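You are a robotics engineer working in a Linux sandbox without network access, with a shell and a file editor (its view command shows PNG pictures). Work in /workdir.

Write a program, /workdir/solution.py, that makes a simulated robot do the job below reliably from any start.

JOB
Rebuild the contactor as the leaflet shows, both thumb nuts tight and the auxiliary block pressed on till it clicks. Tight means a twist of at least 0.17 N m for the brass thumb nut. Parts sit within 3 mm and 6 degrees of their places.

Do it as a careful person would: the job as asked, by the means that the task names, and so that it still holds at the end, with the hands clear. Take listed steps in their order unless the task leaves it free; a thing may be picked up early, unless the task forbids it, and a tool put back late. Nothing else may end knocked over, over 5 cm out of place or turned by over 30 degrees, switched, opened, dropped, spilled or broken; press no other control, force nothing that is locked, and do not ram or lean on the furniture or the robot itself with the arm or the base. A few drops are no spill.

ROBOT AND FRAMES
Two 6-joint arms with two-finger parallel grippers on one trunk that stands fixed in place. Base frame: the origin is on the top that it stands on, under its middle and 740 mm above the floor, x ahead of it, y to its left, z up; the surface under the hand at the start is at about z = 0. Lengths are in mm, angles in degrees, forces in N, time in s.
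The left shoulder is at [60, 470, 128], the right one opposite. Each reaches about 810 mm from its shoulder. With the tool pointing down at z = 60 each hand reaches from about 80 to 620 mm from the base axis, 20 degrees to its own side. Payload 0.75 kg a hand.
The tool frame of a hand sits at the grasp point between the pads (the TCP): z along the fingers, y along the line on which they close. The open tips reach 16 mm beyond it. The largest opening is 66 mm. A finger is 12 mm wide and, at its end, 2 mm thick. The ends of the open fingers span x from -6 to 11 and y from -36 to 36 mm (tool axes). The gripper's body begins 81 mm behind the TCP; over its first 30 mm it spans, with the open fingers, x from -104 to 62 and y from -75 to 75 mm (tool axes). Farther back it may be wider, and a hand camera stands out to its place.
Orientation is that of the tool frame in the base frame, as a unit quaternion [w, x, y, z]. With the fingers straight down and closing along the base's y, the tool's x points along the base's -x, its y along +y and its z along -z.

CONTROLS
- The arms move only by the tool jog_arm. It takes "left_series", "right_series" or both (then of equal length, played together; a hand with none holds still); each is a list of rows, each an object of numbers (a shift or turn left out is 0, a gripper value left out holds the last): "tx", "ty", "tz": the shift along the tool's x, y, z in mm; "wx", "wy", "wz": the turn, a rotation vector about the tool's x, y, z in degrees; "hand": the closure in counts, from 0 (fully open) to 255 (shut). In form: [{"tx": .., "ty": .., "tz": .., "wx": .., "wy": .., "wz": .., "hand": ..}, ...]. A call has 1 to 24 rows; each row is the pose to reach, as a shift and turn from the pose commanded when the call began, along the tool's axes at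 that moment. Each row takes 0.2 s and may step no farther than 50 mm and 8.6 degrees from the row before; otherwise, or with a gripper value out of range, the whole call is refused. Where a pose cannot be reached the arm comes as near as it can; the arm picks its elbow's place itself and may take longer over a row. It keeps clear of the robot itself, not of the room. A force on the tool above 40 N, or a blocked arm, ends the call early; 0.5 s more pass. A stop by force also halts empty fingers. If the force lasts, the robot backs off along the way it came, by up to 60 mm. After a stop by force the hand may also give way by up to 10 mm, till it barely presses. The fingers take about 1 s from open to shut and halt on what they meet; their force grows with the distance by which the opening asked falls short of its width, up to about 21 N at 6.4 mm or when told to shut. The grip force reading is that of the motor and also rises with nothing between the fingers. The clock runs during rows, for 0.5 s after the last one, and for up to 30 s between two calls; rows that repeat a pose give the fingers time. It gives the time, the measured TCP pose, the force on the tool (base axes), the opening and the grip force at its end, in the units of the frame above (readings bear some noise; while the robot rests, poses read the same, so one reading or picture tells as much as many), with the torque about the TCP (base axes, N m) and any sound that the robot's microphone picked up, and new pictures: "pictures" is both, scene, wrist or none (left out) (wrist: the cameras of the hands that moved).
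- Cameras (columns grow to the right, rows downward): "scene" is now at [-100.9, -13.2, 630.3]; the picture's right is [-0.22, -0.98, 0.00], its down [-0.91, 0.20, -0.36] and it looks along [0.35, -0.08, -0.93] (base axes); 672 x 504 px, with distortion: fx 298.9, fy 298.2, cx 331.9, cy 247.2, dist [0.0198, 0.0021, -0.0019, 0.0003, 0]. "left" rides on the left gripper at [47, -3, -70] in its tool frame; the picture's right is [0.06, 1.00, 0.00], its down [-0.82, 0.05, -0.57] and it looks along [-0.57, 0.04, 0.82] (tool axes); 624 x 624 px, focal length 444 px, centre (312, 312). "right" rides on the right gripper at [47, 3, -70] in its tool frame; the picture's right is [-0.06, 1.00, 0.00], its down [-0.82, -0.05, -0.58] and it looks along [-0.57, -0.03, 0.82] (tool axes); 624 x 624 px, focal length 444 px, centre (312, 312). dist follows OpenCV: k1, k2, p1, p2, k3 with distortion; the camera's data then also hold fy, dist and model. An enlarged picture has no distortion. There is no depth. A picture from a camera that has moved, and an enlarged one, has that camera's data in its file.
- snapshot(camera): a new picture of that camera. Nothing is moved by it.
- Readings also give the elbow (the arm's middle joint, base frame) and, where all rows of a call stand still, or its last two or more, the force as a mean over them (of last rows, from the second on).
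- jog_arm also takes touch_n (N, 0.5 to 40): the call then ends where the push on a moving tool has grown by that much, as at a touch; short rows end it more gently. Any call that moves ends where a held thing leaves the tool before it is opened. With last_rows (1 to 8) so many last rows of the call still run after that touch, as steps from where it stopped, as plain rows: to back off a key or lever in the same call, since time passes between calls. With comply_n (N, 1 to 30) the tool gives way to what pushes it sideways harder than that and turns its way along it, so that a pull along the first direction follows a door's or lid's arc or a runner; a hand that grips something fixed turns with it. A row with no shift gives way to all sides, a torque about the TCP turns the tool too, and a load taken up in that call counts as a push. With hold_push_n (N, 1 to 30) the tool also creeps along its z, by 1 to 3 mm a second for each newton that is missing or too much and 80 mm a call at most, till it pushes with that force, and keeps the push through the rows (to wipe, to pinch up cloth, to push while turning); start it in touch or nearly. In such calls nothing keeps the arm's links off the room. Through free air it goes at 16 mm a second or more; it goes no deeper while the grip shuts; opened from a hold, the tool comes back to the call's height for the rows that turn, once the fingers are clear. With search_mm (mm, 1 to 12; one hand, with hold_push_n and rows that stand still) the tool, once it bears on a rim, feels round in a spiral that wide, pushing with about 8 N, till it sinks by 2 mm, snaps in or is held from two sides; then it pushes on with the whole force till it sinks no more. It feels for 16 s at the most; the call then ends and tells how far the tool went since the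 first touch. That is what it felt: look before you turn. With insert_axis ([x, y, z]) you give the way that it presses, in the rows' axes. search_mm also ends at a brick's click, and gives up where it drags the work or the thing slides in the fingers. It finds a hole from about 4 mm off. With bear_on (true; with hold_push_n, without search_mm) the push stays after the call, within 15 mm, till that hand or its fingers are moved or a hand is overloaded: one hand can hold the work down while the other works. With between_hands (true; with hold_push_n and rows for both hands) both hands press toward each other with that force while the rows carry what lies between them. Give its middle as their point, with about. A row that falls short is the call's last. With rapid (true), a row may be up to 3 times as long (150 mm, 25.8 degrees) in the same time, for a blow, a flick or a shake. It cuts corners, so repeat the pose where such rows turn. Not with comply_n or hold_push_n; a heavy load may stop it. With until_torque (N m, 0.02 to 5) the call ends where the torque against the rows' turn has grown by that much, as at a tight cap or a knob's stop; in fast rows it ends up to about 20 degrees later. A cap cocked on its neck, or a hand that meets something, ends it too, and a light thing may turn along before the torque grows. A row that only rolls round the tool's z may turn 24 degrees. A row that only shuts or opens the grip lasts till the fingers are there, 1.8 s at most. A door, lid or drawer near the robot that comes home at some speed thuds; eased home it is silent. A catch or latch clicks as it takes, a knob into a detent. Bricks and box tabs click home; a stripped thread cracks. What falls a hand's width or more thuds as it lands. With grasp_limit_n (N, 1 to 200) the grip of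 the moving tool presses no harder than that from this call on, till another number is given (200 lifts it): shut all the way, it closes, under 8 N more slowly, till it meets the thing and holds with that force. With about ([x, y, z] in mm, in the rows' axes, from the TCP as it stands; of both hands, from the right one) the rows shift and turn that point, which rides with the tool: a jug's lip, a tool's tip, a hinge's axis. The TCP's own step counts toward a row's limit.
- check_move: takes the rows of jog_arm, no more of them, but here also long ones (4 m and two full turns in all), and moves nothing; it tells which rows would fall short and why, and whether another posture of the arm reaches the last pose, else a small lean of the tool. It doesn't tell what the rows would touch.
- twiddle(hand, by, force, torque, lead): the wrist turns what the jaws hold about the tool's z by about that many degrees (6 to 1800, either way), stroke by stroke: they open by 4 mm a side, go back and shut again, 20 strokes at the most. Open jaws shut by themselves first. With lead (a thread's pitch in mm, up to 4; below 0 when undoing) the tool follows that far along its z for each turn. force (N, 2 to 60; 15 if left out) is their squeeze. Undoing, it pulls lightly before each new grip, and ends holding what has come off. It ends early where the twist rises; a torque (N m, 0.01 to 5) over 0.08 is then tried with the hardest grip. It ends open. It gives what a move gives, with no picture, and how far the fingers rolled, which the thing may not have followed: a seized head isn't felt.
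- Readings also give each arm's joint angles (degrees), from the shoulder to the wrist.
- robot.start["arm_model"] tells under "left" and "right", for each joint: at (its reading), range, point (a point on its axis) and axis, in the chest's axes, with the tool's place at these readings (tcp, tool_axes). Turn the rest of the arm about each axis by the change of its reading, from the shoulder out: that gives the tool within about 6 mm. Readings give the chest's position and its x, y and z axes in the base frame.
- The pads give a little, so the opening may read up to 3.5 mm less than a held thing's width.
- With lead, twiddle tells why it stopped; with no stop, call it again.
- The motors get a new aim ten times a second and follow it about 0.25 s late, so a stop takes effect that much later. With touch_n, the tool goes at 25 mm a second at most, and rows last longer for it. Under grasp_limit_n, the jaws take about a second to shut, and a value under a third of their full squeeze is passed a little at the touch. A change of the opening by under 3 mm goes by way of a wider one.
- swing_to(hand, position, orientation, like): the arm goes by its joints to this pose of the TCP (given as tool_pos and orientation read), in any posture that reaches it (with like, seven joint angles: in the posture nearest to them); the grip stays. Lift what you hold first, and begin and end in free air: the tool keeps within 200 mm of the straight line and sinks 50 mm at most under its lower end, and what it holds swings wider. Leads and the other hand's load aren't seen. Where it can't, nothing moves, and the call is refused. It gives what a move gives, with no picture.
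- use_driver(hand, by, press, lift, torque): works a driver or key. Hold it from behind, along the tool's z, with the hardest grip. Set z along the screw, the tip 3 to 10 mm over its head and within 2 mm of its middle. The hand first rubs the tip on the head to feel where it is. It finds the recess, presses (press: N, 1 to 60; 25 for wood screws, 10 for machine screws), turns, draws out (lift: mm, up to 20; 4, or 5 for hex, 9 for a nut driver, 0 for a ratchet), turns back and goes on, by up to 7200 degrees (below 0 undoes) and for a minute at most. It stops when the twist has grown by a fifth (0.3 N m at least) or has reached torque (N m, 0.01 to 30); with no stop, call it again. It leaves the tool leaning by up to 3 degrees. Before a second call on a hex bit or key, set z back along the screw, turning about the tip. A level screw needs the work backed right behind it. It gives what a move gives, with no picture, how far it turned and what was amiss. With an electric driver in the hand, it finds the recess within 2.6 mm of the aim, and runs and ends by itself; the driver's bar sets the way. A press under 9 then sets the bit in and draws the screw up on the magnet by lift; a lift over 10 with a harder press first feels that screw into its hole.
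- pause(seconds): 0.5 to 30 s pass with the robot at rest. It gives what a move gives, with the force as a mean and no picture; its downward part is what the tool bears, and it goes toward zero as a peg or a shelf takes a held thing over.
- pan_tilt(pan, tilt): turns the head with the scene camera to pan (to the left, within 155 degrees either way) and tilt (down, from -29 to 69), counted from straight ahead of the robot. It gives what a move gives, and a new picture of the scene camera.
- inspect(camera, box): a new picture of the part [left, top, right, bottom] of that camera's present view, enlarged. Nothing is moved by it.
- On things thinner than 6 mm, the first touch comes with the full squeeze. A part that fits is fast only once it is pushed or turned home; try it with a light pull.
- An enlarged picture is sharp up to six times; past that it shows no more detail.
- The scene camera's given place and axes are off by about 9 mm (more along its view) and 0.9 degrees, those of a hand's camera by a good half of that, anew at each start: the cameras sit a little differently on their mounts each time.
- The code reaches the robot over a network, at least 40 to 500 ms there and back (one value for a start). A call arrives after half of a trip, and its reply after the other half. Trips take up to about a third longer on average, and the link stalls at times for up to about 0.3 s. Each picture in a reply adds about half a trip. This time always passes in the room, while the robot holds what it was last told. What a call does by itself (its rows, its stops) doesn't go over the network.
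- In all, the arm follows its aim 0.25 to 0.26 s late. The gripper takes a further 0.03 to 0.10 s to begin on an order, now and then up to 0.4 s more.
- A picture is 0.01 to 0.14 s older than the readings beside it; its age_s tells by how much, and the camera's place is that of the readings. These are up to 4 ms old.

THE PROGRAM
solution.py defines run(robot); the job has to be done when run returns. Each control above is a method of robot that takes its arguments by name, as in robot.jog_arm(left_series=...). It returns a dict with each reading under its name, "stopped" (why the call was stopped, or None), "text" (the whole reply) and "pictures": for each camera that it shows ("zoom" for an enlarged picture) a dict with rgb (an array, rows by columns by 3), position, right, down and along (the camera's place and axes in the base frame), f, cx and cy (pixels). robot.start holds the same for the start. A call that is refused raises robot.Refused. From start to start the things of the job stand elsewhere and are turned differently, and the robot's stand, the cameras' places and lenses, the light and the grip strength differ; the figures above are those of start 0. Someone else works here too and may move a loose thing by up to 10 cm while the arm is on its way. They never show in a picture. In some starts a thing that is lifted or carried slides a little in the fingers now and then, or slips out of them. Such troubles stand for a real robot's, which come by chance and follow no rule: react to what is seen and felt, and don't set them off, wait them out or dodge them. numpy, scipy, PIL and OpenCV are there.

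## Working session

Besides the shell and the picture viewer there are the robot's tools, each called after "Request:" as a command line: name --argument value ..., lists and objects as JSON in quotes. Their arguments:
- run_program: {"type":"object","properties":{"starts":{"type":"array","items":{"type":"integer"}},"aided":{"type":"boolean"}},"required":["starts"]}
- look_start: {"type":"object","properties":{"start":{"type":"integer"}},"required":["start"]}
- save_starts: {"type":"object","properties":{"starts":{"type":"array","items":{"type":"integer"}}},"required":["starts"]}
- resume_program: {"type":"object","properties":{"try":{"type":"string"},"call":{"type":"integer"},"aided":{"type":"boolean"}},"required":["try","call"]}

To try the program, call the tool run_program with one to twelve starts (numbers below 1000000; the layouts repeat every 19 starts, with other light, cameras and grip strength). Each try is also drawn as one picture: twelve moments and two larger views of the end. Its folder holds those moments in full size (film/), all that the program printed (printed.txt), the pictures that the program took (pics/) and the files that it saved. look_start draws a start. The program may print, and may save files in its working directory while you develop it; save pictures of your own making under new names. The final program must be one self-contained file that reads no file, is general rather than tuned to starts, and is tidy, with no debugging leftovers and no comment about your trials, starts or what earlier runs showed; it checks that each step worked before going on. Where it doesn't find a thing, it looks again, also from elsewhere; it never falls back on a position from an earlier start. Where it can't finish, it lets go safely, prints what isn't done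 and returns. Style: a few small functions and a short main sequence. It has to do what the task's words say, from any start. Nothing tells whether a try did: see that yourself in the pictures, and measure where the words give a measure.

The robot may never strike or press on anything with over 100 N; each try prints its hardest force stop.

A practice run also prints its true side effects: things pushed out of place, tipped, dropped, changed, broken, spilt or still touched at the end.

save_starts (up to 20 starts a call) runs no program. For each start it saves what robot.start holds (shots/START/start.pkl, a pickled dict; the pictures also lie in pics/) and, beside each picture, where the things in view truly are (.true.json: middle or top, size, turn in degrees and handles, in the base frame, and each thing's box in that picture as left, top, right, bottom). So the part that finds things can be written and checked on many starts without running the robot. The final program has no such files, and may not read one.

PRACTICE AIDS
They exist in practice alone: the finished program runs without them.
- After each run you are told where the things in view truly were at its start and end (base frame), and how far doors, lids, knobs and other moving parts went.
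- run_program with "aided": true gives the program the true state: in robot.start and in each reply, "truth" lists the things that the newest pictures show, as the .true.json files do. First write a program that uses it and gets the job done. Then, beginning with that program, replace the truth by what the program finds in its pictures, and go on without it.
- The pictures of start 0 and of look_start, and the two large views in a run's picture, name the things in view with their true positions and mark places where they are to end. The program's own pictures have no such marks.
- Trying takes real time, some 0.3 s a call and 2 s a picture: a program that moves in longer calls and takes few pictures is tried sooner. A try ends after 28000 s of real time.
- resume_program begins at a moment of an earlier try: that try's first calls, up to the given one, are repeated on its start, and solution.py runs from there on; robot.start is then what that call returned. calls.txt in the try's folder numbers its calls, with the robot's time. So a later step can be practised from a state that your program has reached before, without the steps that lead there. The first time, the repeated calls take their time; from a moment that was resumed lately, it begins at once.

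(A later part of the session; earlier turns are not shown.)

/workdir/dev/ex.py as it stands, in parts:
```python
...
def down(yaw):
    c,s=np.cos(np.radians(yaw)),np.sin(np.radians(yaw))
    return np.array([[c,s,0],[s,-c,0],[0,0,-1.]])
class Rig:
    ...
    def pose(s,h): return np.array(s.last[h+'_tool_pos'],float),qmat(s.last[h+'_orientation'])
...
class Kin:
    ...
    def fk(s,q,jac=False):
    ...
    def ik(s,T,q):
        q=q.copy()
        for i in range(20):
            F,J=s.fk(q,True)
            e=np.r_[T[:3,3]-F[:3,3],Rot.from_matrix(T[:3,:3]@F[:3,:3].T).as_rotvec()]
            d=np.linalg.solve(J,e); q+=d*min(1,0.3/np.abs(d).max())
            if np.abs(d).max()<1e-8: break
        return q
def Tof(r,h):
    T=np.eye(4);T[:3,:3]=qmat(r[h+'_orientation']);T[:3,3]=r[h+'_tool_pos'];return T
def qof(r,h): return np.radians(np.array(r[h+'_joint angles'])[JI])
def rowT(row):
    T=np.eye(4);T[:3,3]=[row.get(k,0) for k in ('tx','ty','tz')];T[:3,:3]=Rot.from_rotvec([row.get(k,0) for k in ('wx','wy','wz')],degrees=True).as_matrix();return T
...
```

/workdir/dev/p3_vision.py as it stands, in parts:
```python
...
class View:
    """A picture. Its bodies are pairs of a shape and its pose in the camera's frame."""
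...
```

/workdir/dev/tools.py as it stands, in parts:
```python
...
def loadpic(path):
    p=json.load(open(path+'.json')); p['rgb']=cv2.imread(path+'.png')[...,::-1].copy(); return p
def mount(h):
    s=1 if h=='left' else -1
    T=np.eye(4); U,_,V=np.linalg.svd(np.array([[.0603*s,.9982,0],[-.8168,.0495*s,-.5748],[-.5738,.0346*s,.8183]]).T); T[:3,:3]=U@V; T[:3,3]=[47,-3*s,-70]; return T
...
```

View /tmp/a.png

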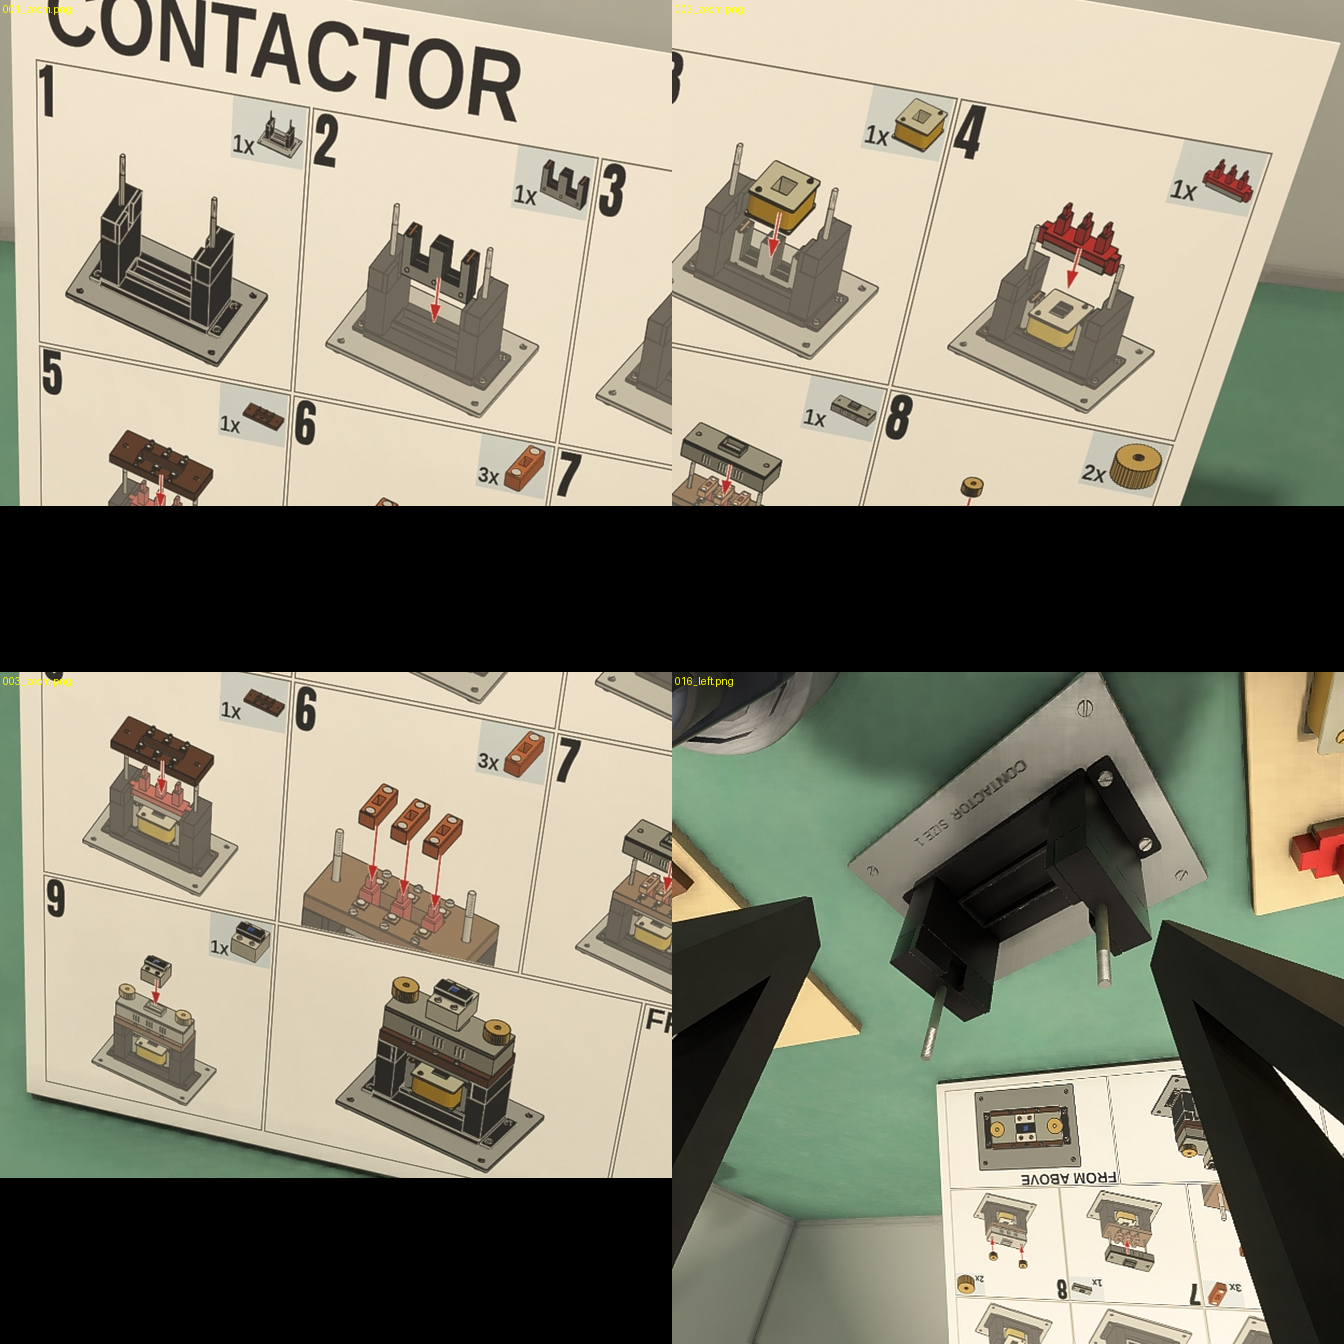

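View /tmp/b.png

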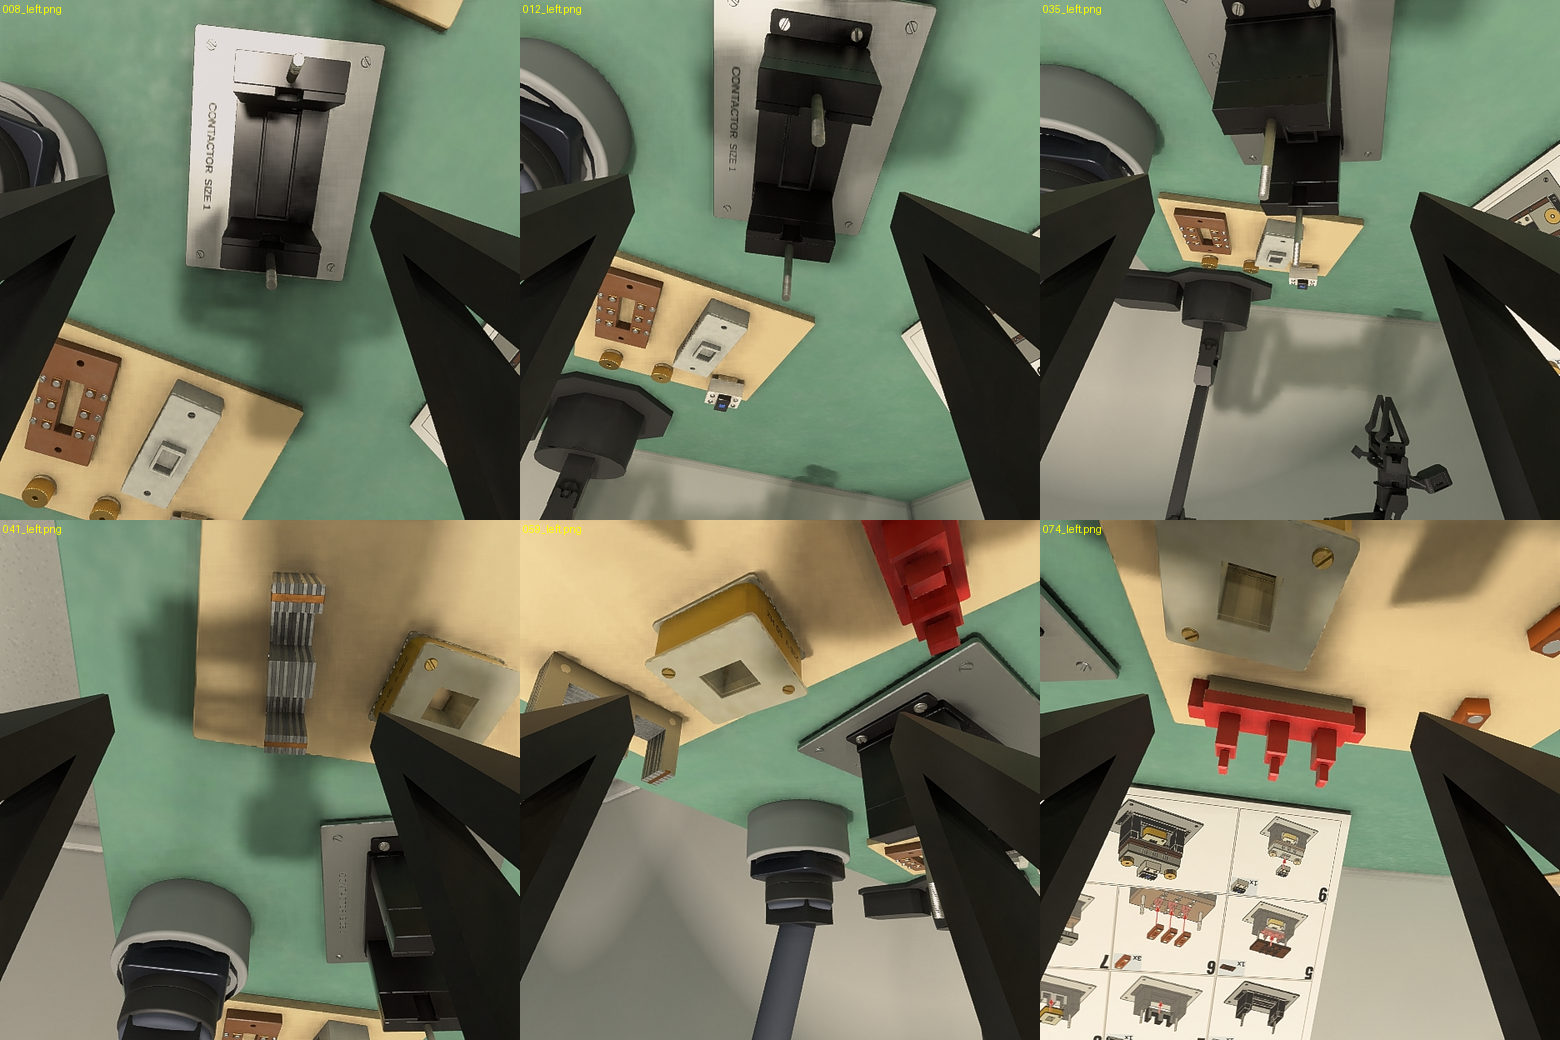

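```bash
cd /workdir; cat > dev/kinfit.py <<'EOF'
exec(open('/workdir/dev/tools.py').read())
sys.path.insert(0,'/workdir/dev')
from ex import Kin,qof,Tof
from scipy.optimize import least_squares
S=pickle.load(open('dev/ba2.pkl','rb'))
logs={r:pickle.load(open(f'runs/{r}_start3/log.pkl','rb')) for r in ('003','005')}
D={'left':[],'right':[]}
for V in S['views']:
    f=V['f']; h=f.split('_')[-1]
    if h=='zoom': continue
    run=f.split('/')[3][:3]; v=View(loadpic(f))
    last=None
    for n,kw,r in logs[run]:
        if 'left_tool_pos' in r: last=r
        p=r.get('pictures',{}).get(h)
        if p is not None and np.allclose(p['position'],v.told[:3,3],atol=.06) and np.abs(np.asarray(p['rgb']).astype(int)-v.rgb).mean()<1:
            D[h].append((f[14:],qof(last,h),Tof(last,h),v.told,inv(V['T']),V['oth'])); break
st=logs['005'][0][2]
print(st['arm_model']['left'])
for h in D:
    K=Kin(st,h); d=D[h]; print(h,len(d))
    M=inv(d[0][5]); print('mount',six(inv(mount(h))@M))
    def model(x,q,Tread,told,mode):
        F,J=K.fk(q,True)
        dq=np.radians(x[:6])
        if mode>=1:
            w=K.fk(np.r_[q[:4],0,0])  # unused
            tau=J[2]/300.  # lever of a vertical load at the tool
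            dq=dq+np.radians(x[12:18]*tau)
        return K.fk(q+dq)@inv(F)@told@pose(x[6:9],x[9:12])
    for mode in (0,1):
        def res(x):
            r=[six(inv(model(x,q,Tr,told,mode))@true)/[1,1,1,.3,.3,.3] for _,q,Tr,told,true,_ in d]
            return np.r_[np.ravel(r),x[:6]/3,x[6:9]/4,x[9:12]/.5,x[12:]/2]
        s=least_squares(res,np.zeros(18),loss='soft_l1'); r=s.fun[:6*len(d)].reshape(-1,6)*[1,1,1,.3,.3,.3]
        print(mode,s.x.reshape(3,6),'rms',r.std(0))
    for (f,q,Tr,told,true,_),e in zip(d,r):
        F,J=K.fk(q,True); tt=true@inv(M); e6=np.r_[tt[:3,3]-Tr[:3,3],Rotation.from_matrix(tt[:3,:3]@Tr[:3,:3].T).as_rotvec()]
        print(f[:3],f[16:19],np.degrees(q).round(0),'dq',np.degrees(K.ik(tt@inv(Tr)@F,q)-q).round(1),'res',e.round(1))
EOF
export OMP_NUM_THREADS=1 OPENBLAS_NUM_THREADS=1; python3 dev/kinfit.py
```

```text
{'at': [10.89, -20.23, 0.0, 96.48, 0.02, 104.75, 10.87], 'range': [[-175.0, 175.0], [-104.0, 70.0], [0.0, 0.0], [2.0, 178.0], [-175.0, 175.0], [-105.0, 126.0], [-175.0, 175.0]], 'point': [[60.0, 470.0, -48.0], [60.0, 470.0, 0.0], [60.0, 470.0, 0.0], [13.0, 479.0, 302.1], [203.7, 442.3, 349.7], [299.1, 424.0, 373.4], [297.3, 424.3, 268.7]], 'axis': [[0.0, 0.0, -1.0], [0.1889, 0.982, 0.0], [0.0, 0.0, 0.0], [0.1889, 0.982, 0.0], [-0.9538, 0.1835, -0.2377], [0.189, 0.982, -0.0003], [0.0172, -0.003, 0.9998]], 'slides': [False, False, False, False, False, False, False], 'tcp': [295.8, 424.6, 173.7], 'tool_axes': [[-0.9999, -0.0003, 0.0164], [-0.0003, 1.0, 0.003], [-0.0164, 0.003, -0.9999]]}
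left 28
mount [ 2.67  0.87  2.61 -0.15  0.85 -0.26]
0 [[ 0.3  -0.57  0.56  2.91 -2.34  3.27]
 [ 1.91  1.98  2.58  0.22  0.54  0.14]
 [ 0.    0.    0.    0.    0.    0.  ]] rms [2.5  1.77 1.47 0.23 0.32 0.26]
1 [[ 0.3  -0.66  0.48  2.91 -2.31  3.28]
 [ 1.93  1.93  2.69  0.21  0.53  0.14]
 [ 0.   -0.07 -0.07 -0.02 -0.19  0.  ]] rms [2.5  1.76 1.47 0.23 0.32 0.26]
003 006 [77. 13. 84.  0. 83.  2.] dq [ 0.2 -0.4  0.3  3.  -1.9  2.8] res [ 1.8 -0.8 -0.1 -0.   0.1 -0.1]
003 052 [77. 14. 90. -0. 75.  2.] dq [ 0.2 -0.4  0.3  3.  -1.9  2.9] res [ 1.7 -0.6  0.1 -0.   0.1 -0.1]
003 057 [ 78. -19. 127.  -0.  72. -12.] dq [-1.9  0.4  0.2  3.8 -2.6 -0.8] res [ 9.9 -0.   3.5 -0.2 -1.2  0.4]
003 060 [ 95. -12. 136.   0.  56.  11.] dq [ 1.2  0.3 -0.3  2.9 -1.9  3.6] res [-3.8  0.8  0.8 -0.1  0.1  0.1]
003 064 [ 78. -10. 134.   0.  57. -20.] dq [ 1.1 -0.3 -0.   2.6 -1.8  3.8] res [-1.6  0.7  0.4  0.1  0.  -0. ]
003 067 [ 62.  -9. 130.  -0.  59. -32.] dq [ 0.7 -0.7  0.5  2.8 -1.9  3.3] res [-0.5 -0.9 -0.4  0.1  0.  -0. ]
003 071 [ 71. -31. 150.  -0.  61. -31.] dq [ 1.9 -0.7  0.2  2.8 -1.5  4.4] res [-2.9  1.1 -0.7  0.1 -0.1 -0.1]
005 008 [ 76.  27.  60.   0. 112.   1.] dq [ 0.  -0.5  0.7  3.4 -2.1  2.8] res [ 2.6 -1.5  0.4  0.1 -0.2 -0.4]
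005 012 [ 77.  -3. 102.  -0.  74.   2.] dq [ 0.4 -0.4  0.2  2.8 -1.9  3.1] res [ 0.7  0.2 -0.5 -0.   0.2 -0. ]
005 016 [ 94.  -4. 106. -16.  70.  69.] dq [ 0.4 -0.1 -0.4  3.2 -1.7  2.9] res [-1.4  0.1 -1.2 -0.1  0.3 -0. ]
005 019 [ 91.  16.  81. -12.  87. 106.] dq [ 0.2 -0.6  0.5  3.2 -2.6  2.8] res [ 0.3 -0.4  0.1  0.   0.  -0.2]
005 023 [74. 14. 85.  8. 82. 89.] dq [ 0.1 -0.8  1.   3.3 -2.9  2.5] res [ 1.2  0.5  0.8  0.  -0.2 -0.3]
005 028 [ 63.  -1. 102.  10.  73. -59.] dq [ 0.5 -0.7  0.5  2.3 -2.1  3.4] res [ 0.6 -0.9 -1.4  0.1  0.2  0.1]
005 032 [ 69.  11.  84.   2.  85. -90.] dq [ 0.4 -0.7  0.6  2.4 -2.2  2.9] res [ 0.3 -1.4 -1.1  0.2  0.  -0.1]
005 035 [ 61. -26. 135.  22.  45. -43.] dq [ 1.2 -0.8  0.4  1.4 -2.3  4.6] res [-0.5  0.7 -0.3 -0.1  0.3  0.4]
005 041 [ 94. -17. 130.  -0.  70.   4.] dq [ 1.2  0.1 -0.2  3.  -2.2  3.7] res [-3.1  1.3  0.6 -0.1  0.  -0.1]
005 044 [ 68. -29. 147.  24.  56. -80.] dq [ 1.9 -0.9  0.3  2.2 -2.5  4.7] res [-0.8  2.2  1.6 -0.   0.1  0.2]
005 048 [  60.   -4.  130.   28.   74. -133.] dq [ 0.8 -1.   0.9  3.1 -3.   3. ] res [0.8 0.2 1.7 0.  0.1 0.3]
005 052 [ 99. -16. 131.  -9.  67. -77.] dq [ 1.8  0.1 -0.3  2.2 -1.9  4.6] res [ 2.8  4.3  1.6  0.3 -0.  -0.1]
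005 056 [ 81.  -5. 121.  -2.  77.  -9.] dq [ 0.7 -0.3  0.2  3.2 -2.   3.1] res [-1.4  0.4  0.1  0.1 -0.1 -0.2]
005 059 [  45.  -18.  141.   32.   60. -107.] dq [ 0.9 -1.3  0.9  2.3 -2.7  3.7] res [-1.1  0.1 -0.1  0.1  0.1  0.3]
005 063 [105. -33. 154. -30.  48.  74.] dq [ 1.7 -0.3  1.2  1.1 -3.   4.2] res [ 1.3 -4.4  1.  -1.1 -1.   1. ]
005 067 [ 62. -13. 126.  -1.  70. -28.] dq [ 0.6 -0.7  0.5  2.9 -1.7  3.2] res [-0.7 -1.1 -0.7  0.1 -0.  -0.1]
005 070 [ 74. -32. 147. -15.  47.  38.] dq [ 1.9 -0.7 -0.   2.2 -0.9  4.6] res [-1.6 -0.5 -3.2 -0.1  0.3  0.2]
005 074 [103.  -9. 138. -40.  67. 124.] dq [ 1.1 -0.1 -0.3  3.7 -1.6  3.1] res [-0.5 -2.1 -4.5 -0.2  0.3  0.2]
005 078 [ 59. -10. 124.   8.  70.  56.] dq [ 0.3 -1.   0.9  3.4 -2.5  2.6] res [ 2.6 -1.5 -0.6 -0.1 -0.2 -0.1]
005 083 [ 78. -36. 147.  -8.  68. -99.] dq [ 2.5 -0.6  0.1  2.3 -1.5  5.1] res [ 1.2  4.1  0.4 -0.  -0.2 -0.1]
005 088 [  56.  -40.  150.    6.   66. -101.] dq [ 2.1 -1.4  0.4  2.2 -1.6  4.8] res [-0.9  2.8 -0.   0.1 -0.1 -0. ]
right 17
mount [1.54 0.41 2.25 0.26 0.95 0.2 ]
0 [[ 0.02  0.05  0.43  2.74 -1.29 -5.52]
 [ 4.04  0.38  1.18  0.28 -0.15 -0.31]
 [ 0.    0.    0.    0.    0.    0.  ]] rms [1.03 0.98 0.78 0.22 0.22 0.2 ]
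1 [[ 0.03  0.19  0.49  2.72 -1.25 -5.51]
 [ 4.03  0.38  1.24  0.26 -0.15 -0.3 ]
 [-0.    0.17  0.08 -0.17 -0.39  0.  ]] rms [1.03 0.95 0.79 0.21 0.22 0.2 ]
003 077 [ 88.  -5. 126.  -0.  59.  -2.] dq [ 0.9 -0.1  0.5  1.4 -1.2 -3.6] res [-0.3  0.7  1.5  0.1  0.   0.1]
003 081 [ 71.  -4. 122.   0.  62. -13.] dq [ 0.7 -0.3  0.6  0.9 -1.  -3.6] res [-0.9 -0.  -0.3  0.2  0.1  0. ]
003 084 [ 89. -24. 146.  -0.  58.  -0.] dq [ 2.4 -0.1  0.2  1.  -0.7 -2.3] res [ 2.1  1.4  0.6  0.2 -0.2 -0.1]
003 088 [ 53. -15. 136.   0.  59. -43.] dq [ 0.7 -1.1  1.3  1.5 -1.8 -4.1] res [ 0.6 -0.7 -0.  -0.  -0.1 -0. ]
003 092 [ 53. -15. 135.   0.  59.  47.] dq [ 0.4 -0.2  0.4  1.8 -0.6 -4.4] res [-2.8 -0.3 -0.1 -0.2  0.4  0.3]
005 094 [ 88.  -4. 119.  -1.  72.  -3.] dq [ 0.9 -0.1  0.5  1.6 -1.2 -4. ] res [ 0.5  0.5  1.4  0.1 -0.1  0.1]
005 098 [ 66. -16. 139.  26.  52. -84.] dq [ 0.4 -1.3  1.2  1.9 -2.3 -4.5] res [-0.3  1.2  0.2  0.3 -0.1 -0.3]
005 101 [  59.    6.  120.   29.   74. -134.] dq [-0.5 -1.   1.7  3.2 -2.5 -6.4] res [ 0.4  1.   0.3  0.5 -0.1 -0.4]
005 105 [ 71.  -2. 116.  -3.  73. -18.] dq [ 0.5 -0.5  0.9  1.7 -1.3 -4.7] res [-0.9 -0.4 -0.   0.1  0.2  0.2]
005 108 [ 86. -22. 142. -21.  45.  54.] dq [ 1.4  0.2 -0.   1.1  0.5 -3.2] res [-0.   0.2 -0.3 -0.1 -0.  -0.2]
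005 112 [103.  -2. 128. -34.  66. 120.] dq [-0.   0.7 -0.4  3.3  0.  -5.8] res [-0.3  0.2  0.6 -0.1 -0.1 -0. ]
005 115 [ 83. -27. 141.   8.  66.  80.] dq [ 0.9  0.5 -0.   2.4 -0.8 -4.4] res [-0.4 -1.8  0.2 -0.2  0.6  0.4]
005 119 [130. -10. 138. -25.  75. 142.] dq [-0.2  1.3 -0.6  3.4 -0.6 -5.6] res [ 1.2 -1.8 -0.6 -0.2 -0.1  0. ]
005 122 [ 97. -21. 146. -35.  64. 115.] dq [ 0.6  0.8 -0.3  3.3  0.3 -5.1] res [-0.6 -0.2 -0.9 -0.2 -0.1 -0. ]
005 127 [ 84. -32. 151. -26.  54.  68.] dq [ 1.9  0.6  0.1  1.5  0.4 -3.1] res [ 0.2 -0.3 -0.8 -0.3  0.  -0.2]
005 131 [ 84. -32. 153. -24.  50.  55.] dq [ 2.2  0.4 -0.3  1.7  1.3 -2.8] res [ 0.8  0.9 -1.9  0.3 -0.3 -0.2]
005 135 [ 56. -15. 129.  -4.  72. -33.] dq [ 0.6 -1.   1.2  1.9 -1.6 -4.5] res [ 0.5 -1.5  0.1 -0.2  0.1  0.1]
```

```bash
cd /workdir; ls runs/004_start1; cat > /tmp/t.py <<'EOF'
import sys; sys.path.insert(0,'/workdir/dev')
from ex import *
np.set_printoptions(suppress=True,linewidth=200,precision=2)
L=pickle.load(open('runs/004_start1/log.pkl','rb'))
K=Kin(L[0][2],'left'); T=Tof(L[0][2],'left'); C=T.copy(); C[:3,:3]=down(180); q=qof(L[0][2],'left'); qc=q.copy()
print(len(L)); pq=q; pc=qc
for i,(n,kw,r) in enumerate(L[1:150]):
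    if n=='jog_arm' and 'left_series' in kw: C=C@rowT(kw['left_series'][-1])
    if 'left_tool_pos' not in r: continue
    q=K.ik(Tof(r,'left'),qof(r,'left')); qc=K.ik(C,q)
    print(i,n[:3],len(kw.get('left_series',[])),np.array(r['left_tool_pos']),'dc',np.degrees(qc-pc),'dq',np.degrees(q-pq),'u',np.degrees(qc-q))
    pq,pc=q,qc
print(L[5][2]['text'])
EOF
python3 /tmp/t.py | sed 's/  */ /g' | head -110
```

```text
calls.txt
film
film.png
id.pkl
log.pkl
pics
printed.txt
solution.py
388
0 jog 13 [144.3 101.6 265.4] dc [ 54.72 15.31 -9.11 -1.04 -7.93 -16.46] dq [ 54.31 15.61 -8.93 -0.86 -7.15 -16.15] u [ 0.41 -0.3 -0.17 -0.18 -0.77 -0.31]
1 jog 9 [142. -1.8 170.7] dc [ 2.64 20.09 -11.05 0.72 -9.73 2.07] dq [ 2.83 20.36 -11.32 0.28 -9.26 1.64] u [ 0.22 -0.57 0.09 0.26 -1.24 0.12]
2 jog 4 [140. -4.8 170.6] dc [-0.22 -0.56 1.03 0.5 -0.96 0.37] dq [-0.01 0.02 -0.02 0.73 -0.73 0.39] u [ 0. -1.15 1.14 0.02 -1.47 0.09]
3 jog 1 [139.9 -5.6 169.8] dc [ 0.2 0. -0. -0.01 0. 0. ] dq [ 0.06 -0.01 0.18 -0.08 -0.41 0.06] u [ 0.15 -1.13 0.96 0.1 -1.06 0.03]
4 pau 0 [139.8 -5.4 169.6] dc [-0. 0. -0. 0. 0. -0.] dq [ 0.01 -0.05 0.12 -0. -0.07 0.01] u [ 0.14 -1.08 0.85 0.1 -1. 0.02]
5 jog 1 [139.4 -4.9 168.1] dc [ 0.2 0. -0. -0. 0. 0. ] dq [ 0.04 0.01 0.27 -0. -0.12 0.2 ] u [ 0.3 -1.09 0.58 0.1 -0.88 -0.17]
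6 pau 0 [139.1 -5. 167.2] dc [ 0. 0. -0. 0. 0. -0.] dq [ 0.04 0.15 -0.06 -0. 0.08 0.04] u [ 0.27 -1.24 0.64 0.1 -0.96 -0.21]
7 jog 1 [137.7 -5. 167.1] dc [ 0.2 -0. 0. -0.01 -0. 0. ] dq [ 0.13 -0.12 0.21 0.08 -0.17 -0.12] u [ 0.34 -1.12 0.43 0.01 -0.79 -0.08]
8 pau 0 [137.5 -5. 167.2] dc [ 0. -0. 0. -0. -0. -0.] dq [ 0.02 -0.01 -0.01 -0. 0.01 0.02] u [ 0.31 -1.11 0.44 0.01 -0.8 -0.1 ]
9 jog 1 [135.8 -5.3 167.2] dc [ 0.2 -0. 0. -0.01 -0. 0. ] dq [ 0.21 0.01 -0.01 -0. 0. 0.05] u [ 0.31 -1.12 0.45 0. -0.8 -0.15]
10 pau 0 [135.4 -5.3 167.2] dc [-0. -0. 0. 0. 0. -0.] dq [ 0.05 -0.01 0.02 0. -0.01 -0.11] u [ 0.26 -1.11 0.43 0. -0.79 -0.03]
11 jog 1 [133.5 -5.7 167.3] dc [ 0.2 -0. 0. -0.01 -0. 0. ] dq [ 0.23 0.02 -0.05 -0. 0.03 -0.02] u [ 0.23 -1.13 0.48 -0. -0.83 -0.01]
12 pau 0 [133.4 -5.6 167.3] dc [ 0. 0. -0. -0. 0. -0.] dq [ 0.01 -0.03 0.04 -0. -0.02 0.01] u [ 0.22 -1.1 0.44 -0. -0.81 -0.02]
13 jog 1 [131.7 -5.6 167.1] dc [ 0.2 -0. 0. -0.01 -0. 0. ] dq [ 0.2 -0.06 0.13 -0. -0.07 0.04] u [ 0.23 -1.04 0.31 -0. -0.74 -0.06]
14 pau 0 [131.6 -5.5 167.2] dc [ 0. -0. -0. -0. 0. 0.] dq [ 0.01 -0.03 0.02 -0. 0. 0.01] u [ 0.22 -1.02 0.29 -0. -0.74 -0.07]
15 jog 1 [130.1 -5.7 167.1] dc [ 0.2 -0. 0. -0.01 -0. 0. ] dq [ 0.15 0.06 -0.07 0.08 0.1 -0.02] u [ 0.27 -1.08 0.36 -0.09 -0.84 -0.05]
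16 pau 0 [129.9 -5.7 167.1] dc [-0. 0. -0. -0. 0. -0.] dq [ 0.02 -0.01 0.01 -0. -0. 0.02] u [ 0.25 -1.07 0.35 -0.09 -0.83 -0.07]
17 jog 1 [129.8 -5.6 167.1] dc [-0.2 0. -0. 0.01 0. -0. ] dq [ 0.01 -0.03 0.04 -0. -0.02 0.01] u [ 0.03 -1.04 0.31 -0.09 -0.82 -0.09]
18 pau 0 [129.7 -5.6 167.2] dc [-0. -0. 0. -0. 0. -0.] dq [ 0.01 -0. -0.01 -0. 0.02 0.01] u [ 0.02 -1.04 0.32 -0.09 -0.83 -0.1 ]
19 jog 1 [129.7 -5.5 167.2] dc [-0.2 0. -0. 0.01 0. -0. ] dq [-0. -0.02 0.04 0. -0.01 -0. ] u [-0.18 -1.02 0.28 -0.08 -0.82 -0.1 ]
20 pau 0 [129.7 -5.5 167.3] dc [ 0. -0. -0. -0. 0. -0.] dq [ 0. -0. -0.02 -0. 0.02 0. ] u [-0.18 -1.02 0.3 -0.08 -0.84 -0.1 ]
21 jog 1 [129.7 -5.4 167.4] dc [-0.2 0. -0. 0.01 0. -0. ] dq [-0. -0.02 0.02 0. 0.01 -0. ] u [-0.38 -0.99 0.28 -0.07 -0.84 -0.1 ]
22 pau 0 [129.8 -5.4 167.5] dc [-0. -0. 0. 0. -0. -0.] dq [-0.01 0. -0.02 0. 0.02 -0.01] u [-0.37 -0.99 0.31 -0.07 -0.86 -0.09]
23 jog 1 [130.8 -5.1 167.8] dc [-0.2 0. -0. 0.01 0. -0. ] dq [-0.09 0.03 -0.1 -0.08 0.16 -0.09] u [-0.48 -1.02 0.41 0.01 -1.02 -0. ]
24 pau 0 [131. -5.1 168. ] dc [ 0. 0. -0. -0. 0. 0.] dq [-0.06 -0.06 0.06 0.08 -0.08 -0.06] u [-0.42 -0.96 0.35 -0.07 -0.94 0.06]
25 jog 1 [132.4 -4.9 167.9] dc [-0.2 -0. 0. 0.01 -0. -0. ] dq [-0.17 0. 0.01 0. -0.02 0.15] u [-0.45 -0.97 0.34 -0.06 -0.92 -0.1 ]
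26 pau 0 [132.6 -4.9 168.1] dc [ 0. -0. 0. 0. -0. 0.] dq [-0.02 0.01 -0.05 0. 0.04 -0.02] u [-0.43 -0.97 0.39 -0.06 -0.97 -0.07]
27 jog 1 [134.9 -4.4 168.1] dc [-0.2 0. -0. 0.01 0. -0. ] dq [-0.28 0.1 -0.16 0. 0.22 -0.03] u [-0.35 -1.07 0.54 -0.06 -1.19 -0.05]
28 pau 0 [135. -4.5 168.3] dc [ 0. 0. -0. 0. 0. 0.] dq [-0.01 0.03 -0.08 -0. 0.05 -0.01] u [-0.34 -1.1 0.62 -0.06 -1.24 -0.04]
29 jog 1 [136.1 -3.9 168.4] dc [-0.2 0. -0. 0.01 0. -0. ] dq [-0.14 -0.1 0.13 -0. -0.04 0.02] u [-0.4 -1. 0.48 -0.05 -1.2 -0.06]
30 pau 0 [136.3 -4. 168.6] dc [ 0. 0. -0. -0. 0. 0.] dq [-0.02 0.03 -0.08 -0. 0.06 -0.02] u [-0.38 -1.03 0.57 -0.05 -1.26 -0.04]
31 jog 1 [137.7 -3.4 168.7] dc [-0.2 0. -0. 0.01 0. -0. ] dq [-0.18 -0.08 0.12 -0. -0.03 -0.02] u [-0.41 -0.94 0.45 -0.05 -1.23 -0.02]
32 pau 0 [137.9 -3.5 168.9] dc [ 0. -0. 0. -0. -0. -0.] dq [-0.06 0.09 -0.19 0.08 0.18 -0.06] u [-0.35 -1.04 0.64 -0.13 -1.4 0.03]
33 jog 1 [140.4 -3. 168.9] dc [-0.2 -0. -0. 0.01 0. -0. ] dq [-0.24 -0.02 0.03 -0.16 -0.01 0.02] u [-0.32 -1.02 0.61 0.04 -1.39 0.01]
34 pau 0 [140.6 -3.1 169. ] dc [ 0. 0. -0. -0. 0. 0.] dq [-0.09 0.03 -0.07 0.16 0.04 -0.09] u [-0.23 -1.05 0.68 -0.12 -1.43 0.1 ]
35 jog 1 [140.7 -3.2 169.1] dc [ 0.2 0. -0. -0.01 0. 0. ] dq [-0.01 0.03 -0.06 -0. 0.03 -0.01] u [-0.01 -1.08 0.74 -0.13 -1.46 0.12]
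36 pau 0 [140.7 -3.3 169.2] dc [-0. -0. 0. 0. 0. -0.] dq [ 0. 0.02 -0.05 0. 0.03 0. ] u [-0.02 -1.1 0.79 -0.13 -1.5 0.11]
37 jog 1 [140.7 -3.3 169.2] dc [ 0.2 0. -0. -0.01 0. 0. ] dq [-0. -0.13 0.21 0. -0.24 -0. ] u [ 0.19 -0.97 0.59 -0.14 -1.26 0.12]
38 pau 0 [140.7 -3.3 169.2] dc [0. 0. 0. 0. 0. 0.] dq [0. 0. 0. 0. 0. 0.] u [ 0.19 -0.97 0.59 -0.14 -1.26 0.12]
39 jog 1 [140.6 -3.4 169.1] dc [ 0.2 0. -0. -0.01 0. 0. ] dq [ 0.01 0.02 -0.01 -0. -0.01 0.17] u [ 0.37 -0.99 0.6 -0.14 -1.25 -0.05]
40 pau 0 [140.5 -3.5 169.2] dc [ 0. 0. 0. -0. -0. 0.] dq [ 0.01 0.02 -0.05 -0. 0.03 0.01] u [ 0.36 -1. 0.64 -0.14 -1.28 -0.07]
41 jog 1 [139. -3.9 169.3] dc [ 0.2 -0. 0. -0.01 -0. 0. ] dq [ 0.18 0.03 -0.07 -0. 0.04 0.02] u [ 0.38 -1.04 0.72 -0.15 -1.32 -0.09]
42 pau 0 [138.9 -3.9 169.3] dc [-0. 0. 0. 0. 0. -0.] dq [ 0.01 -0. 0.01 0. -0. -0.15] u [ 0.37 -1.03 0.71 -0.15 -1.32 0.06]
43 jog 1 [137.1 -4.4 169.2] dc [ 0.2 0. 0. -0.01 -0. 0. ] dq [ 0.22 0.05 -0.05 -0. 0.01 0.06] u [ 0.35 -1.08 0.77 -0.15 -1.32 -0. ]
44 pau 0 [137. -4.5 169.2] dc [ 0. -0. 0. -0. -0. 0.] dq [ 0.05 -0.05 0.07 -0.08 -0.11 0.05] u [ 0.3 -1.03 0.69 -0.07 -1.21 -0.05]
45 jog 1 [135.2 -5. 169. ] dc [ 0.2 -0. 0. -0.01 -0. 0. ] dq [ 0.22 0.05 -0.04 -0. -0.01 -0.03] u [ 0.28 -1.08 0.73 -0.08 -1.2 -0.02]
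46 pau 0 [135. -5. 168.9] dc [ 0. -0. 0. -0. -0. -0.] dq [-0.04 -0.01 0.03 0.16 -0.02 -0.05] u [ 0.32 -1.07 0.7 -0.24 -1.18 0.03]
47 jog 1 [133.3 -5.2 168.8] dc [ 0.2 0. 0. -0.01 -0. 0. ] dq [ 0.2 -0.02 0.04 -0. -0.03 0.04] u [ 0.32 -1.06 0.66 -0.24 -1.15 -0.01]
48 pau 0 [133.2 -5.2 168.7] dc [ 0. -0. -0. 0. 0. -0.] dq [ 0.01 -0. 0.02 -0. -0.02 0.01] u [ 0.31 -1.06 0.63 -0.24 -1.13 -0.02]
49 jog 1 [132.4 -5.2 168.9] dc [ 0.2 -0. 0. -0.01 -0. 0. ] dq [ 0.09 -0.03 0.01 0. 0.02 -0.07] u [ 0.42 -1.03 0.63 -0.25 -1.15 0.04]
50 pau 0 [132.2 -5.2 168.8] dc [ 0. -0. 0. -0. 0. 0.] dq [ 0.02 -0.01 0.03 -0. -0.02 0.02] u [ 0.39 -1.02 0.6 -0.25 -1.13 0.02]
51 jog 1 [130.8 -5.5 168.6] dc [ 0.2 0. 0. -0.01 -0. 0. ] dq [ 0.17 0.02 0. -0. -0.03 -0.08] u [ 0.42 -1.04 0.6 -0.25 -1.1 0.11]
52 pau 0 [130.6 -5.4 168.6] dc [ 0. -0. -0. -0. 0. 0.] dq [ 0.02 -0.03 0.05 -0. -0.02 0.02] u [ 0.4 -1.01 0.55 -0.25 -1.09 0.08]
53 jog 1 [130.5 -5.4 168.5] dc [-0.2 -0. -0. 0.01 0. -0. ] dq [ 0.01 -0. 0.02 -0. -0.02 0.01] u [ 0.19 -1.01 0.52 -0.25 -1.06 0.07]
54 pau 0 [130.4 -5.3 168.5] dc [ 0. -0. 0. -0. -0. 0.] dq [ 0.01 -0.03 0.04 -0. -0.02 0.01] u [ 0.18 -0.98 0.48 -0.25 -1.05 0.06]
55 jog 1 [130.4 -5.3 168.5] dc [-0.2 -0. -0. 0.01 0. -0. ] dq [0. 0. 0. 0. 0. 0.] u [-0.02 -0.98 0.48 -0.24 -1.05 0.06]
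56 pau 0 [130.4 -5.2 168.5] dc [ 0. 0. -0. 0. 0. 0.] dq [-0. -0.02 0.04 0. -0.01 -0. ] u [-0.02 -0.96 0.45 -0.24 -1.04 0.06]
57 jog 1 [130.4 -5.2 168.5] dc [-0.2 -0. -0. 0.01 0. -0. ] dq [0. 0. 0. 0. 0. 0.] u [-0.22 -0.96 0.44 -0.24 -1.03 0.06]
58 pau 0 [130.5 -5.3 168.6] dc [ 0. 0. 0. 0. -0. -0.] dq [-0.01 0.03 -0.06 0. 0.03 -0.01] u [-0.21 -0.99 0.5 -0.24 -1.07 0.07]
59 jog 1 [130.6 -5.3 168.7] dc [-0.2 -0. -0. 0.01 0. -0. ] dq [-0.01 0. -0.02 0. 0.02 -0.01] u [-0.4 -0.99 0.53 -0.23 -1.09 0.08]
60 pau 0 [130.7 -5.4 168.8] dc [ 0. -0. 0. -0. -0. -0.] dq [-0.01 0.02 -0.06 -0. 0.03 0.15] u [-0.39 -1.02 0.59 -0.23 -1.12 -0.07]
61 jog 1 [131.9 -5.4 168.8] dc [-0.2 0. -0. 0.01 0. -0. ] dq [-0.14 0.04 -0.07 0. 0.03 -0.14] u [-0.45 -1.06 0.65 -0.23 -1.15 0.07]
62 pau 0 [132.4 -5.2 168.8] dc [ 0. -0. 0. -0. -0. 0.] dq [-0.06 -0.03 0.04 -0. -0.02 0.1 ] u [-0.39 -1.03 0.61 -0.23 -1.13 -0.03]
63 jog 1 [134.1 -5. 169. ] dc [-0.2 0. -0. 0.01 0. -0. ] dq [-0.2 0.01 -0.06 0. 0.05 -0.04] u [-0.39 -1.04 0.67 -0.22 -1.18 0.01]
64 pau 0 [134.2 -5. 169. ] dc [-0. 0. -0. -0. 0. -0.] dq [-0.01 0. -0.01 0. 0. -0.01] u [-0.38 -1.05 0.67 -0.22 -1.18 0.02]
65 jog 1 [136.8 -4.8 169.1] dc [-0.2 -0. -0. 0.01 0. -0. ] dq [-0.31 -0.08 0.11 0. -0.19 -0.13] u [-0.27 -0.97 0.56 -0.22 -0.99 0.15]
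66 pau 0 [136.9 -4.8 169.1] dc [ 0. -0. 0. -0. -0. 0.] dq [-0.01 0. -0.01 -0. 0. 0.06] u [-0.26 -0.97 0.57 -0.22 -0.99 0.09]
67 jog 1 [136.9 -5.2 169.1] dc [-0. 0.21 -0.01 0. 0. -0. ] dq [ 0.01 -0.04 0.06 0. -0.19 0.01] u [-0.27 -0.73 0.49 -0.22 -0.8 0.08]
68 pau 0 [137. -5.1 168.9] dc [ 0. -0. 0. -0. 0. 0.] dq [-0.01 -0.02 0.07 0. -0.05 -0.01] u [-0.25 -0.71 0.43 -0.22 -0.75 0.1 ]
69 jog 1 [137.1 -4.9 168.9] dc [-0. 0.2 -0.01 0. 0. -0. ] dq [-0.05 0.02 -0.04 0.08 0.1 -0.05] u [-0.2 -0.53 0.46 -0.3 -0.85 0.15]
70 pau 0 [137.2 -4.9 168.8] dc [ 0. -0. -0. -0. 0. 0.] dq [-0.01 0. 0.01 0. -0.02 -0.01] u [-0.19 -0.53 0.45 -0.3 -0.83 0.16]
71 jog 1 [137.3 -5.5 168.7] dc [-0. 0.2 -0.01 0. 0. -0. ] dq [-0. 0.01 0. 0. -0.18 0.09] u [-0.19 -0.34 0.43 -0.3 -0.65 0.07]
72 pau 0 [137.6 -5.5 168.1] dc [ 0. -0. 0. -0. 0. 0.] dq [-0. 0.08 -0.01 -0.08 0.01 0. ] u [-0.19 -0.42 0.45 -0.22 -0.66 0.07]
73 jog 1 [137.5 -5. 167.7] dc [-0. 0.2 -0.01 0. 0. -0. ] dq [-0.03 0.08 -0.05 0.08 0.22 -0.13] u [-0.16 -0.29 0.49 -0.3 -0.88 0.19]
74 pau 0 [137.5 -4.9 167.4] dc [ 0. 0. -0. -0. 0. 0.] dq [ 0.03 0.04 -0.01 -0.08 0.05 0.03] u [-0.19 -0.34 0.51 -0.22 -0.93 0.16]
75 jog 1 [137.7 -5.4 167.2] dc [-0. 0.2 -0.01 0. 0. -0. ] dq [-0.05 -0.07 0.15 0.08 -0.32 -0.05] u [-0.15 -0.06 0.34 -0.3 -0.6 0.21]
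76 pau 0 [137.8 -5.7 166.1] dc [-0. 0. -0. -0. 0. -0.] dq [-0.01 0.21 -0.12 -0. 0.08 0.15] u [-0.14 -0.27 0.46 -0.3 -0.68 0.06]
77 jog 1 [137.9 -5.7 164.2] dc [-0. 0.2 -0.01 0. 0. -0. ] dq [ 0.02 0.21 0.03 -0.08 0.01 0.02] u [-0.16 -0.27 0.43 -0.21 -0.68 0.03]
78 pau 0 [137.9 -5.6 163.9] dc [ 0. 0. -0. 0. 0. -0.] dq [-0. -0.02 0.09 0. -0.07 -0. ] u [-0.16 -0.25 0.34 -0.21 -0.61 0.04]
79 jog 1 [138. -5.4 162.2] dc [-0. 0.2 -0.01 0. 0. -0. ] dq [-0.02 0.23 -0.04 -0. 0.14 -0.02] u [-0.15 -0.28 0.38 -0.21 -0.75 0.05]
80 pau 0 [138. -5.4 162. ] dc [ 0. -0. 0. 0. 0. 0.] dq [-0. 0. 0.04 0. -0.04 -0. ] u [-0.15 -0.28 0.34 -0.21 -0.71 0.05]
81 jog 1 [137.9 -4.9 161.9] dc [ 0. -0.2 0.01 -0. -0. 0. ] dq [ 0. 0.01 -0. -0. 0.15 0. ] u [-0.15 -0.5 0.35 -0.21 -0.86 0.05]
82 pau 0 [138. -4.9 161.8] dc [-0. -0. 0. -0. -0. -0.] dq [-0.01 0. 0.01 -0. -0.02 -0.01] u [-0.14 -0.5 0.34 -0.21 -0.85 0.06]
83 jog 1 [137.5 -3.2 161.6] dc [ 0. -0.2 0.01 -0. -0. 0. ] dq [-0.01 -0.08 0.17 0.08 0.32 -0.01] u [-0.13 -0.63 0.18 -0.29 -1.17 0.07]
84 pau 0 [137.6 -3.4 161.7] dc [-0. -0. 0. -0. -0. -0.] dq [-0.01 0.05 -0.1 -0. 0.05 -0.01] u [-0.12 -0.68 0.28 -0.29 -1.21 0.08]
85 jog 1 [138.6 -5. 161.6] dc [ 0. -0.21 0.01 -0. -0.01 0. ] dq [ 0.01 0.08 -0.11 -0.24 -0.37 0.02] u [-0.13 -0.96 0.4 -0.05 -0.85 0.06]
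86 pau 0 [138.7 -5. 161.6] dc [ 0. 0. -0. 0. 0. 0.] dq [-0.01 0. -0.01 -0. 0. -0.01] u [-0.12 -0.96 0.41 -0.05 -0.85 0.07]
87 jog 1 [138.7 -4.8 161.7] dc [ 0. -0.2 0.01 -0. -0. 0. ] dq [ 0.03 -0.11 0.16 -0.08 -0.13 0.03] u [-0.15 -1.06 0.26 0.03 -0.73 0.04]
88 pau 0 [138.7 -4.9 161.8] dc [ 0. 0. -0. -0. 0. 0.] dq [ 0. 0.02 -0.05 0. 0.03 0. ] u [-0.15 -1.08 0.31 0.03 -0.76 0.03]
89 jog 1 [138.5 -3.8 162.2] dc [-0. -0.2 0.01 -0. -0. 0. ] dq [-0.03 0.06 -0.18 0.08 0.52 -0.03] u [-0.12 -1.35 0.5 -0.05 -1.28 0.07]
90 pau 0 [138.5 -4. 162.5] dc [-0. -0. -0. -0. 0. -0.] dq [ 0. 0.04 -0.13 0. 0.08 0. ] u [-0.13 -1.39 0.62 -0.05 -1.36 0.06]
91 jog 1 [138.3 -5.5 162.7] dc [ 0. -0.21 0.01 -0. -0.01 0. ] dq [-0.01 -0.06 0.05 0.16 -0.48 -0.02] u [-0.11 -1.54 0.58 -0.21 -0.89 0.08]
92 pau 0 [138.3 -5.5 162.9] dc [-0. -0. 0. -0. -0. 0.] dq [ 0. -0. -0.04 -0. 0.04 0. ] u [-0.11 -1.54 0.62 -0.21 -0.93 0.08]
93 jog 1 [138.3 -5.4 162.9] dc [ 0. -0.2 0.01 -0. -0. 0. ] dq [-0. -0.02 0.04 -0. -0.01 -0. ] u [-0.11 -1.72 0.59 -0.21 -0.92 0.09]
94 pau 0 [138.3 -5.2 163.2] dc [ 0. -0. 0. -0. -0. 0.] dq [-0. -0.05 0.02 -0. 0.03 -0. ] u [-0.1 -1.67 0.57 -0.21 -0.94 0.09]
95 jog 1 [138.1 -4.4 163.2] dc [ 0. -0.2 0.01 -0. -0. 0. ] dq [ 0.01 -0.06 0.1 -0. 0.13 0.01] u [-0.11 -1.82 0.49 -0.21 -1.07 0.08]
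96 pau 0 [138.2 -4.4 163.6] dc [ 0. 0. -0. -0. 0. 0.] dq [-0.01 0. -0.08 -0. 0.08 -0.01] u [-0.1 -1.82 0.56 -0.21 -1.15 0.09]
97 jog 1 [138.8 -4.5 164.3] dc [ 0. -0.21 0.01 -0. -0.01 0. ] dq [-0. -0.09 0.01 -0.16 -0.08 0. ] u [-0.1 -1.94 0.57 -0.05 -1.07 0.09]
98 pau 0 [138.8 -4.5 164.6] dc [ 0. 0. -0. -0. 0. 0.] dq [ 0. -0. -0.05 -0. 0.06 0. ] u [-0.1 -1.93 0.62 -0.05 -1.13 0.09]
99 jog 1 [138.9 -5.5 164.7] dc [-0. 0.21 -0.01 0. 0. -0. ] dq [ 0.01 -0.03 0.03 0. -0.32 0.01] u [-0.1 -1.7 0.58 -0.05 -0.8 0.08]
100 pau 0 [138.9 -5.4 164.8] dc [ 0. 0. -0. 0. 0. -0.] dq [-0. -0.02 0.02 -0. 0.01 -0. ] u [-0.1 -1.68 0.56 -0.05 -0.81 0.08]
101 jog 1 [138.9 -5. 164.8] dc [-0. 0.2 -0.01 0. 0. -0. ] dq [-0.01 -0.09 0.14 0. -0.05 -0.01] u [-0.1 -1.38 0.41 -0.05 -0.75 0.09]
102 pau 0 [138.7 -3.5 165.3] dc [ 0. 0. -0. 0. 0. 0.] dq [-0.01 -0.09 0.05 -0. 0.36 -0. ] u [-0.09 -1.29 0.36 -0.05 -1.11 0.1 ]
103 jog 1 [138.8 -3.8 165.4] dc [-0. 0.21 -0.01 0. 0.01 -0. ] dq [-0.01 0.07 -0.13 -0. 0.06 -0.01] u [-0.08 -1.16 0.48 -0.05 -1.17 0.1 ]
104 pau 0 [138.8 -3.8 165.6] dc [-0. 0. -0. -0. 0. -0.] dq [-0.03 -0.07 0.07 0.08 -0.08 -0.1 ] u [-0.05 -1.09 0.42 -0.13 -1.09 0.21]
105 jog 1 [139.1 -5. 165.6] dc [-0. 0.21 -0.01 0. 0.01 -0. ] dq [ 0.02 0.09 -0.14 -0.08 -0.19 0.09] u [-0.07 -0.97 0.54 -0.05 -0.89 0.11]
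106 pau 0 [139.1 -5. 165.5] dc [ 0. -0. 0. 0. -0. -0.] dq [-0. 0. 0.02 0. -0.02 -0. ] u [-0.07 -0.97 0.53 -0.05 -0.87 0.11]
107 jog 1 [138.7 -3.8 165.5] dc [-0. 0.2 -0.01 0. 0. -0. ] dq [ 0.02 -0.03 0.04 -0. 0.31 0.02] u [-0.1 -0.74 0.47 -0.05 -1.18 0.09]
108 pau 0 [138.8 -3.9 165.6] dc [-0. 0. 0. -0. -0. -0.] dq [-0.01 0.03 -0.06 -0. 0.03 -0.01] u [-0.09 -0.77 0.53 -0.05 -1.21 0.1 ]
```

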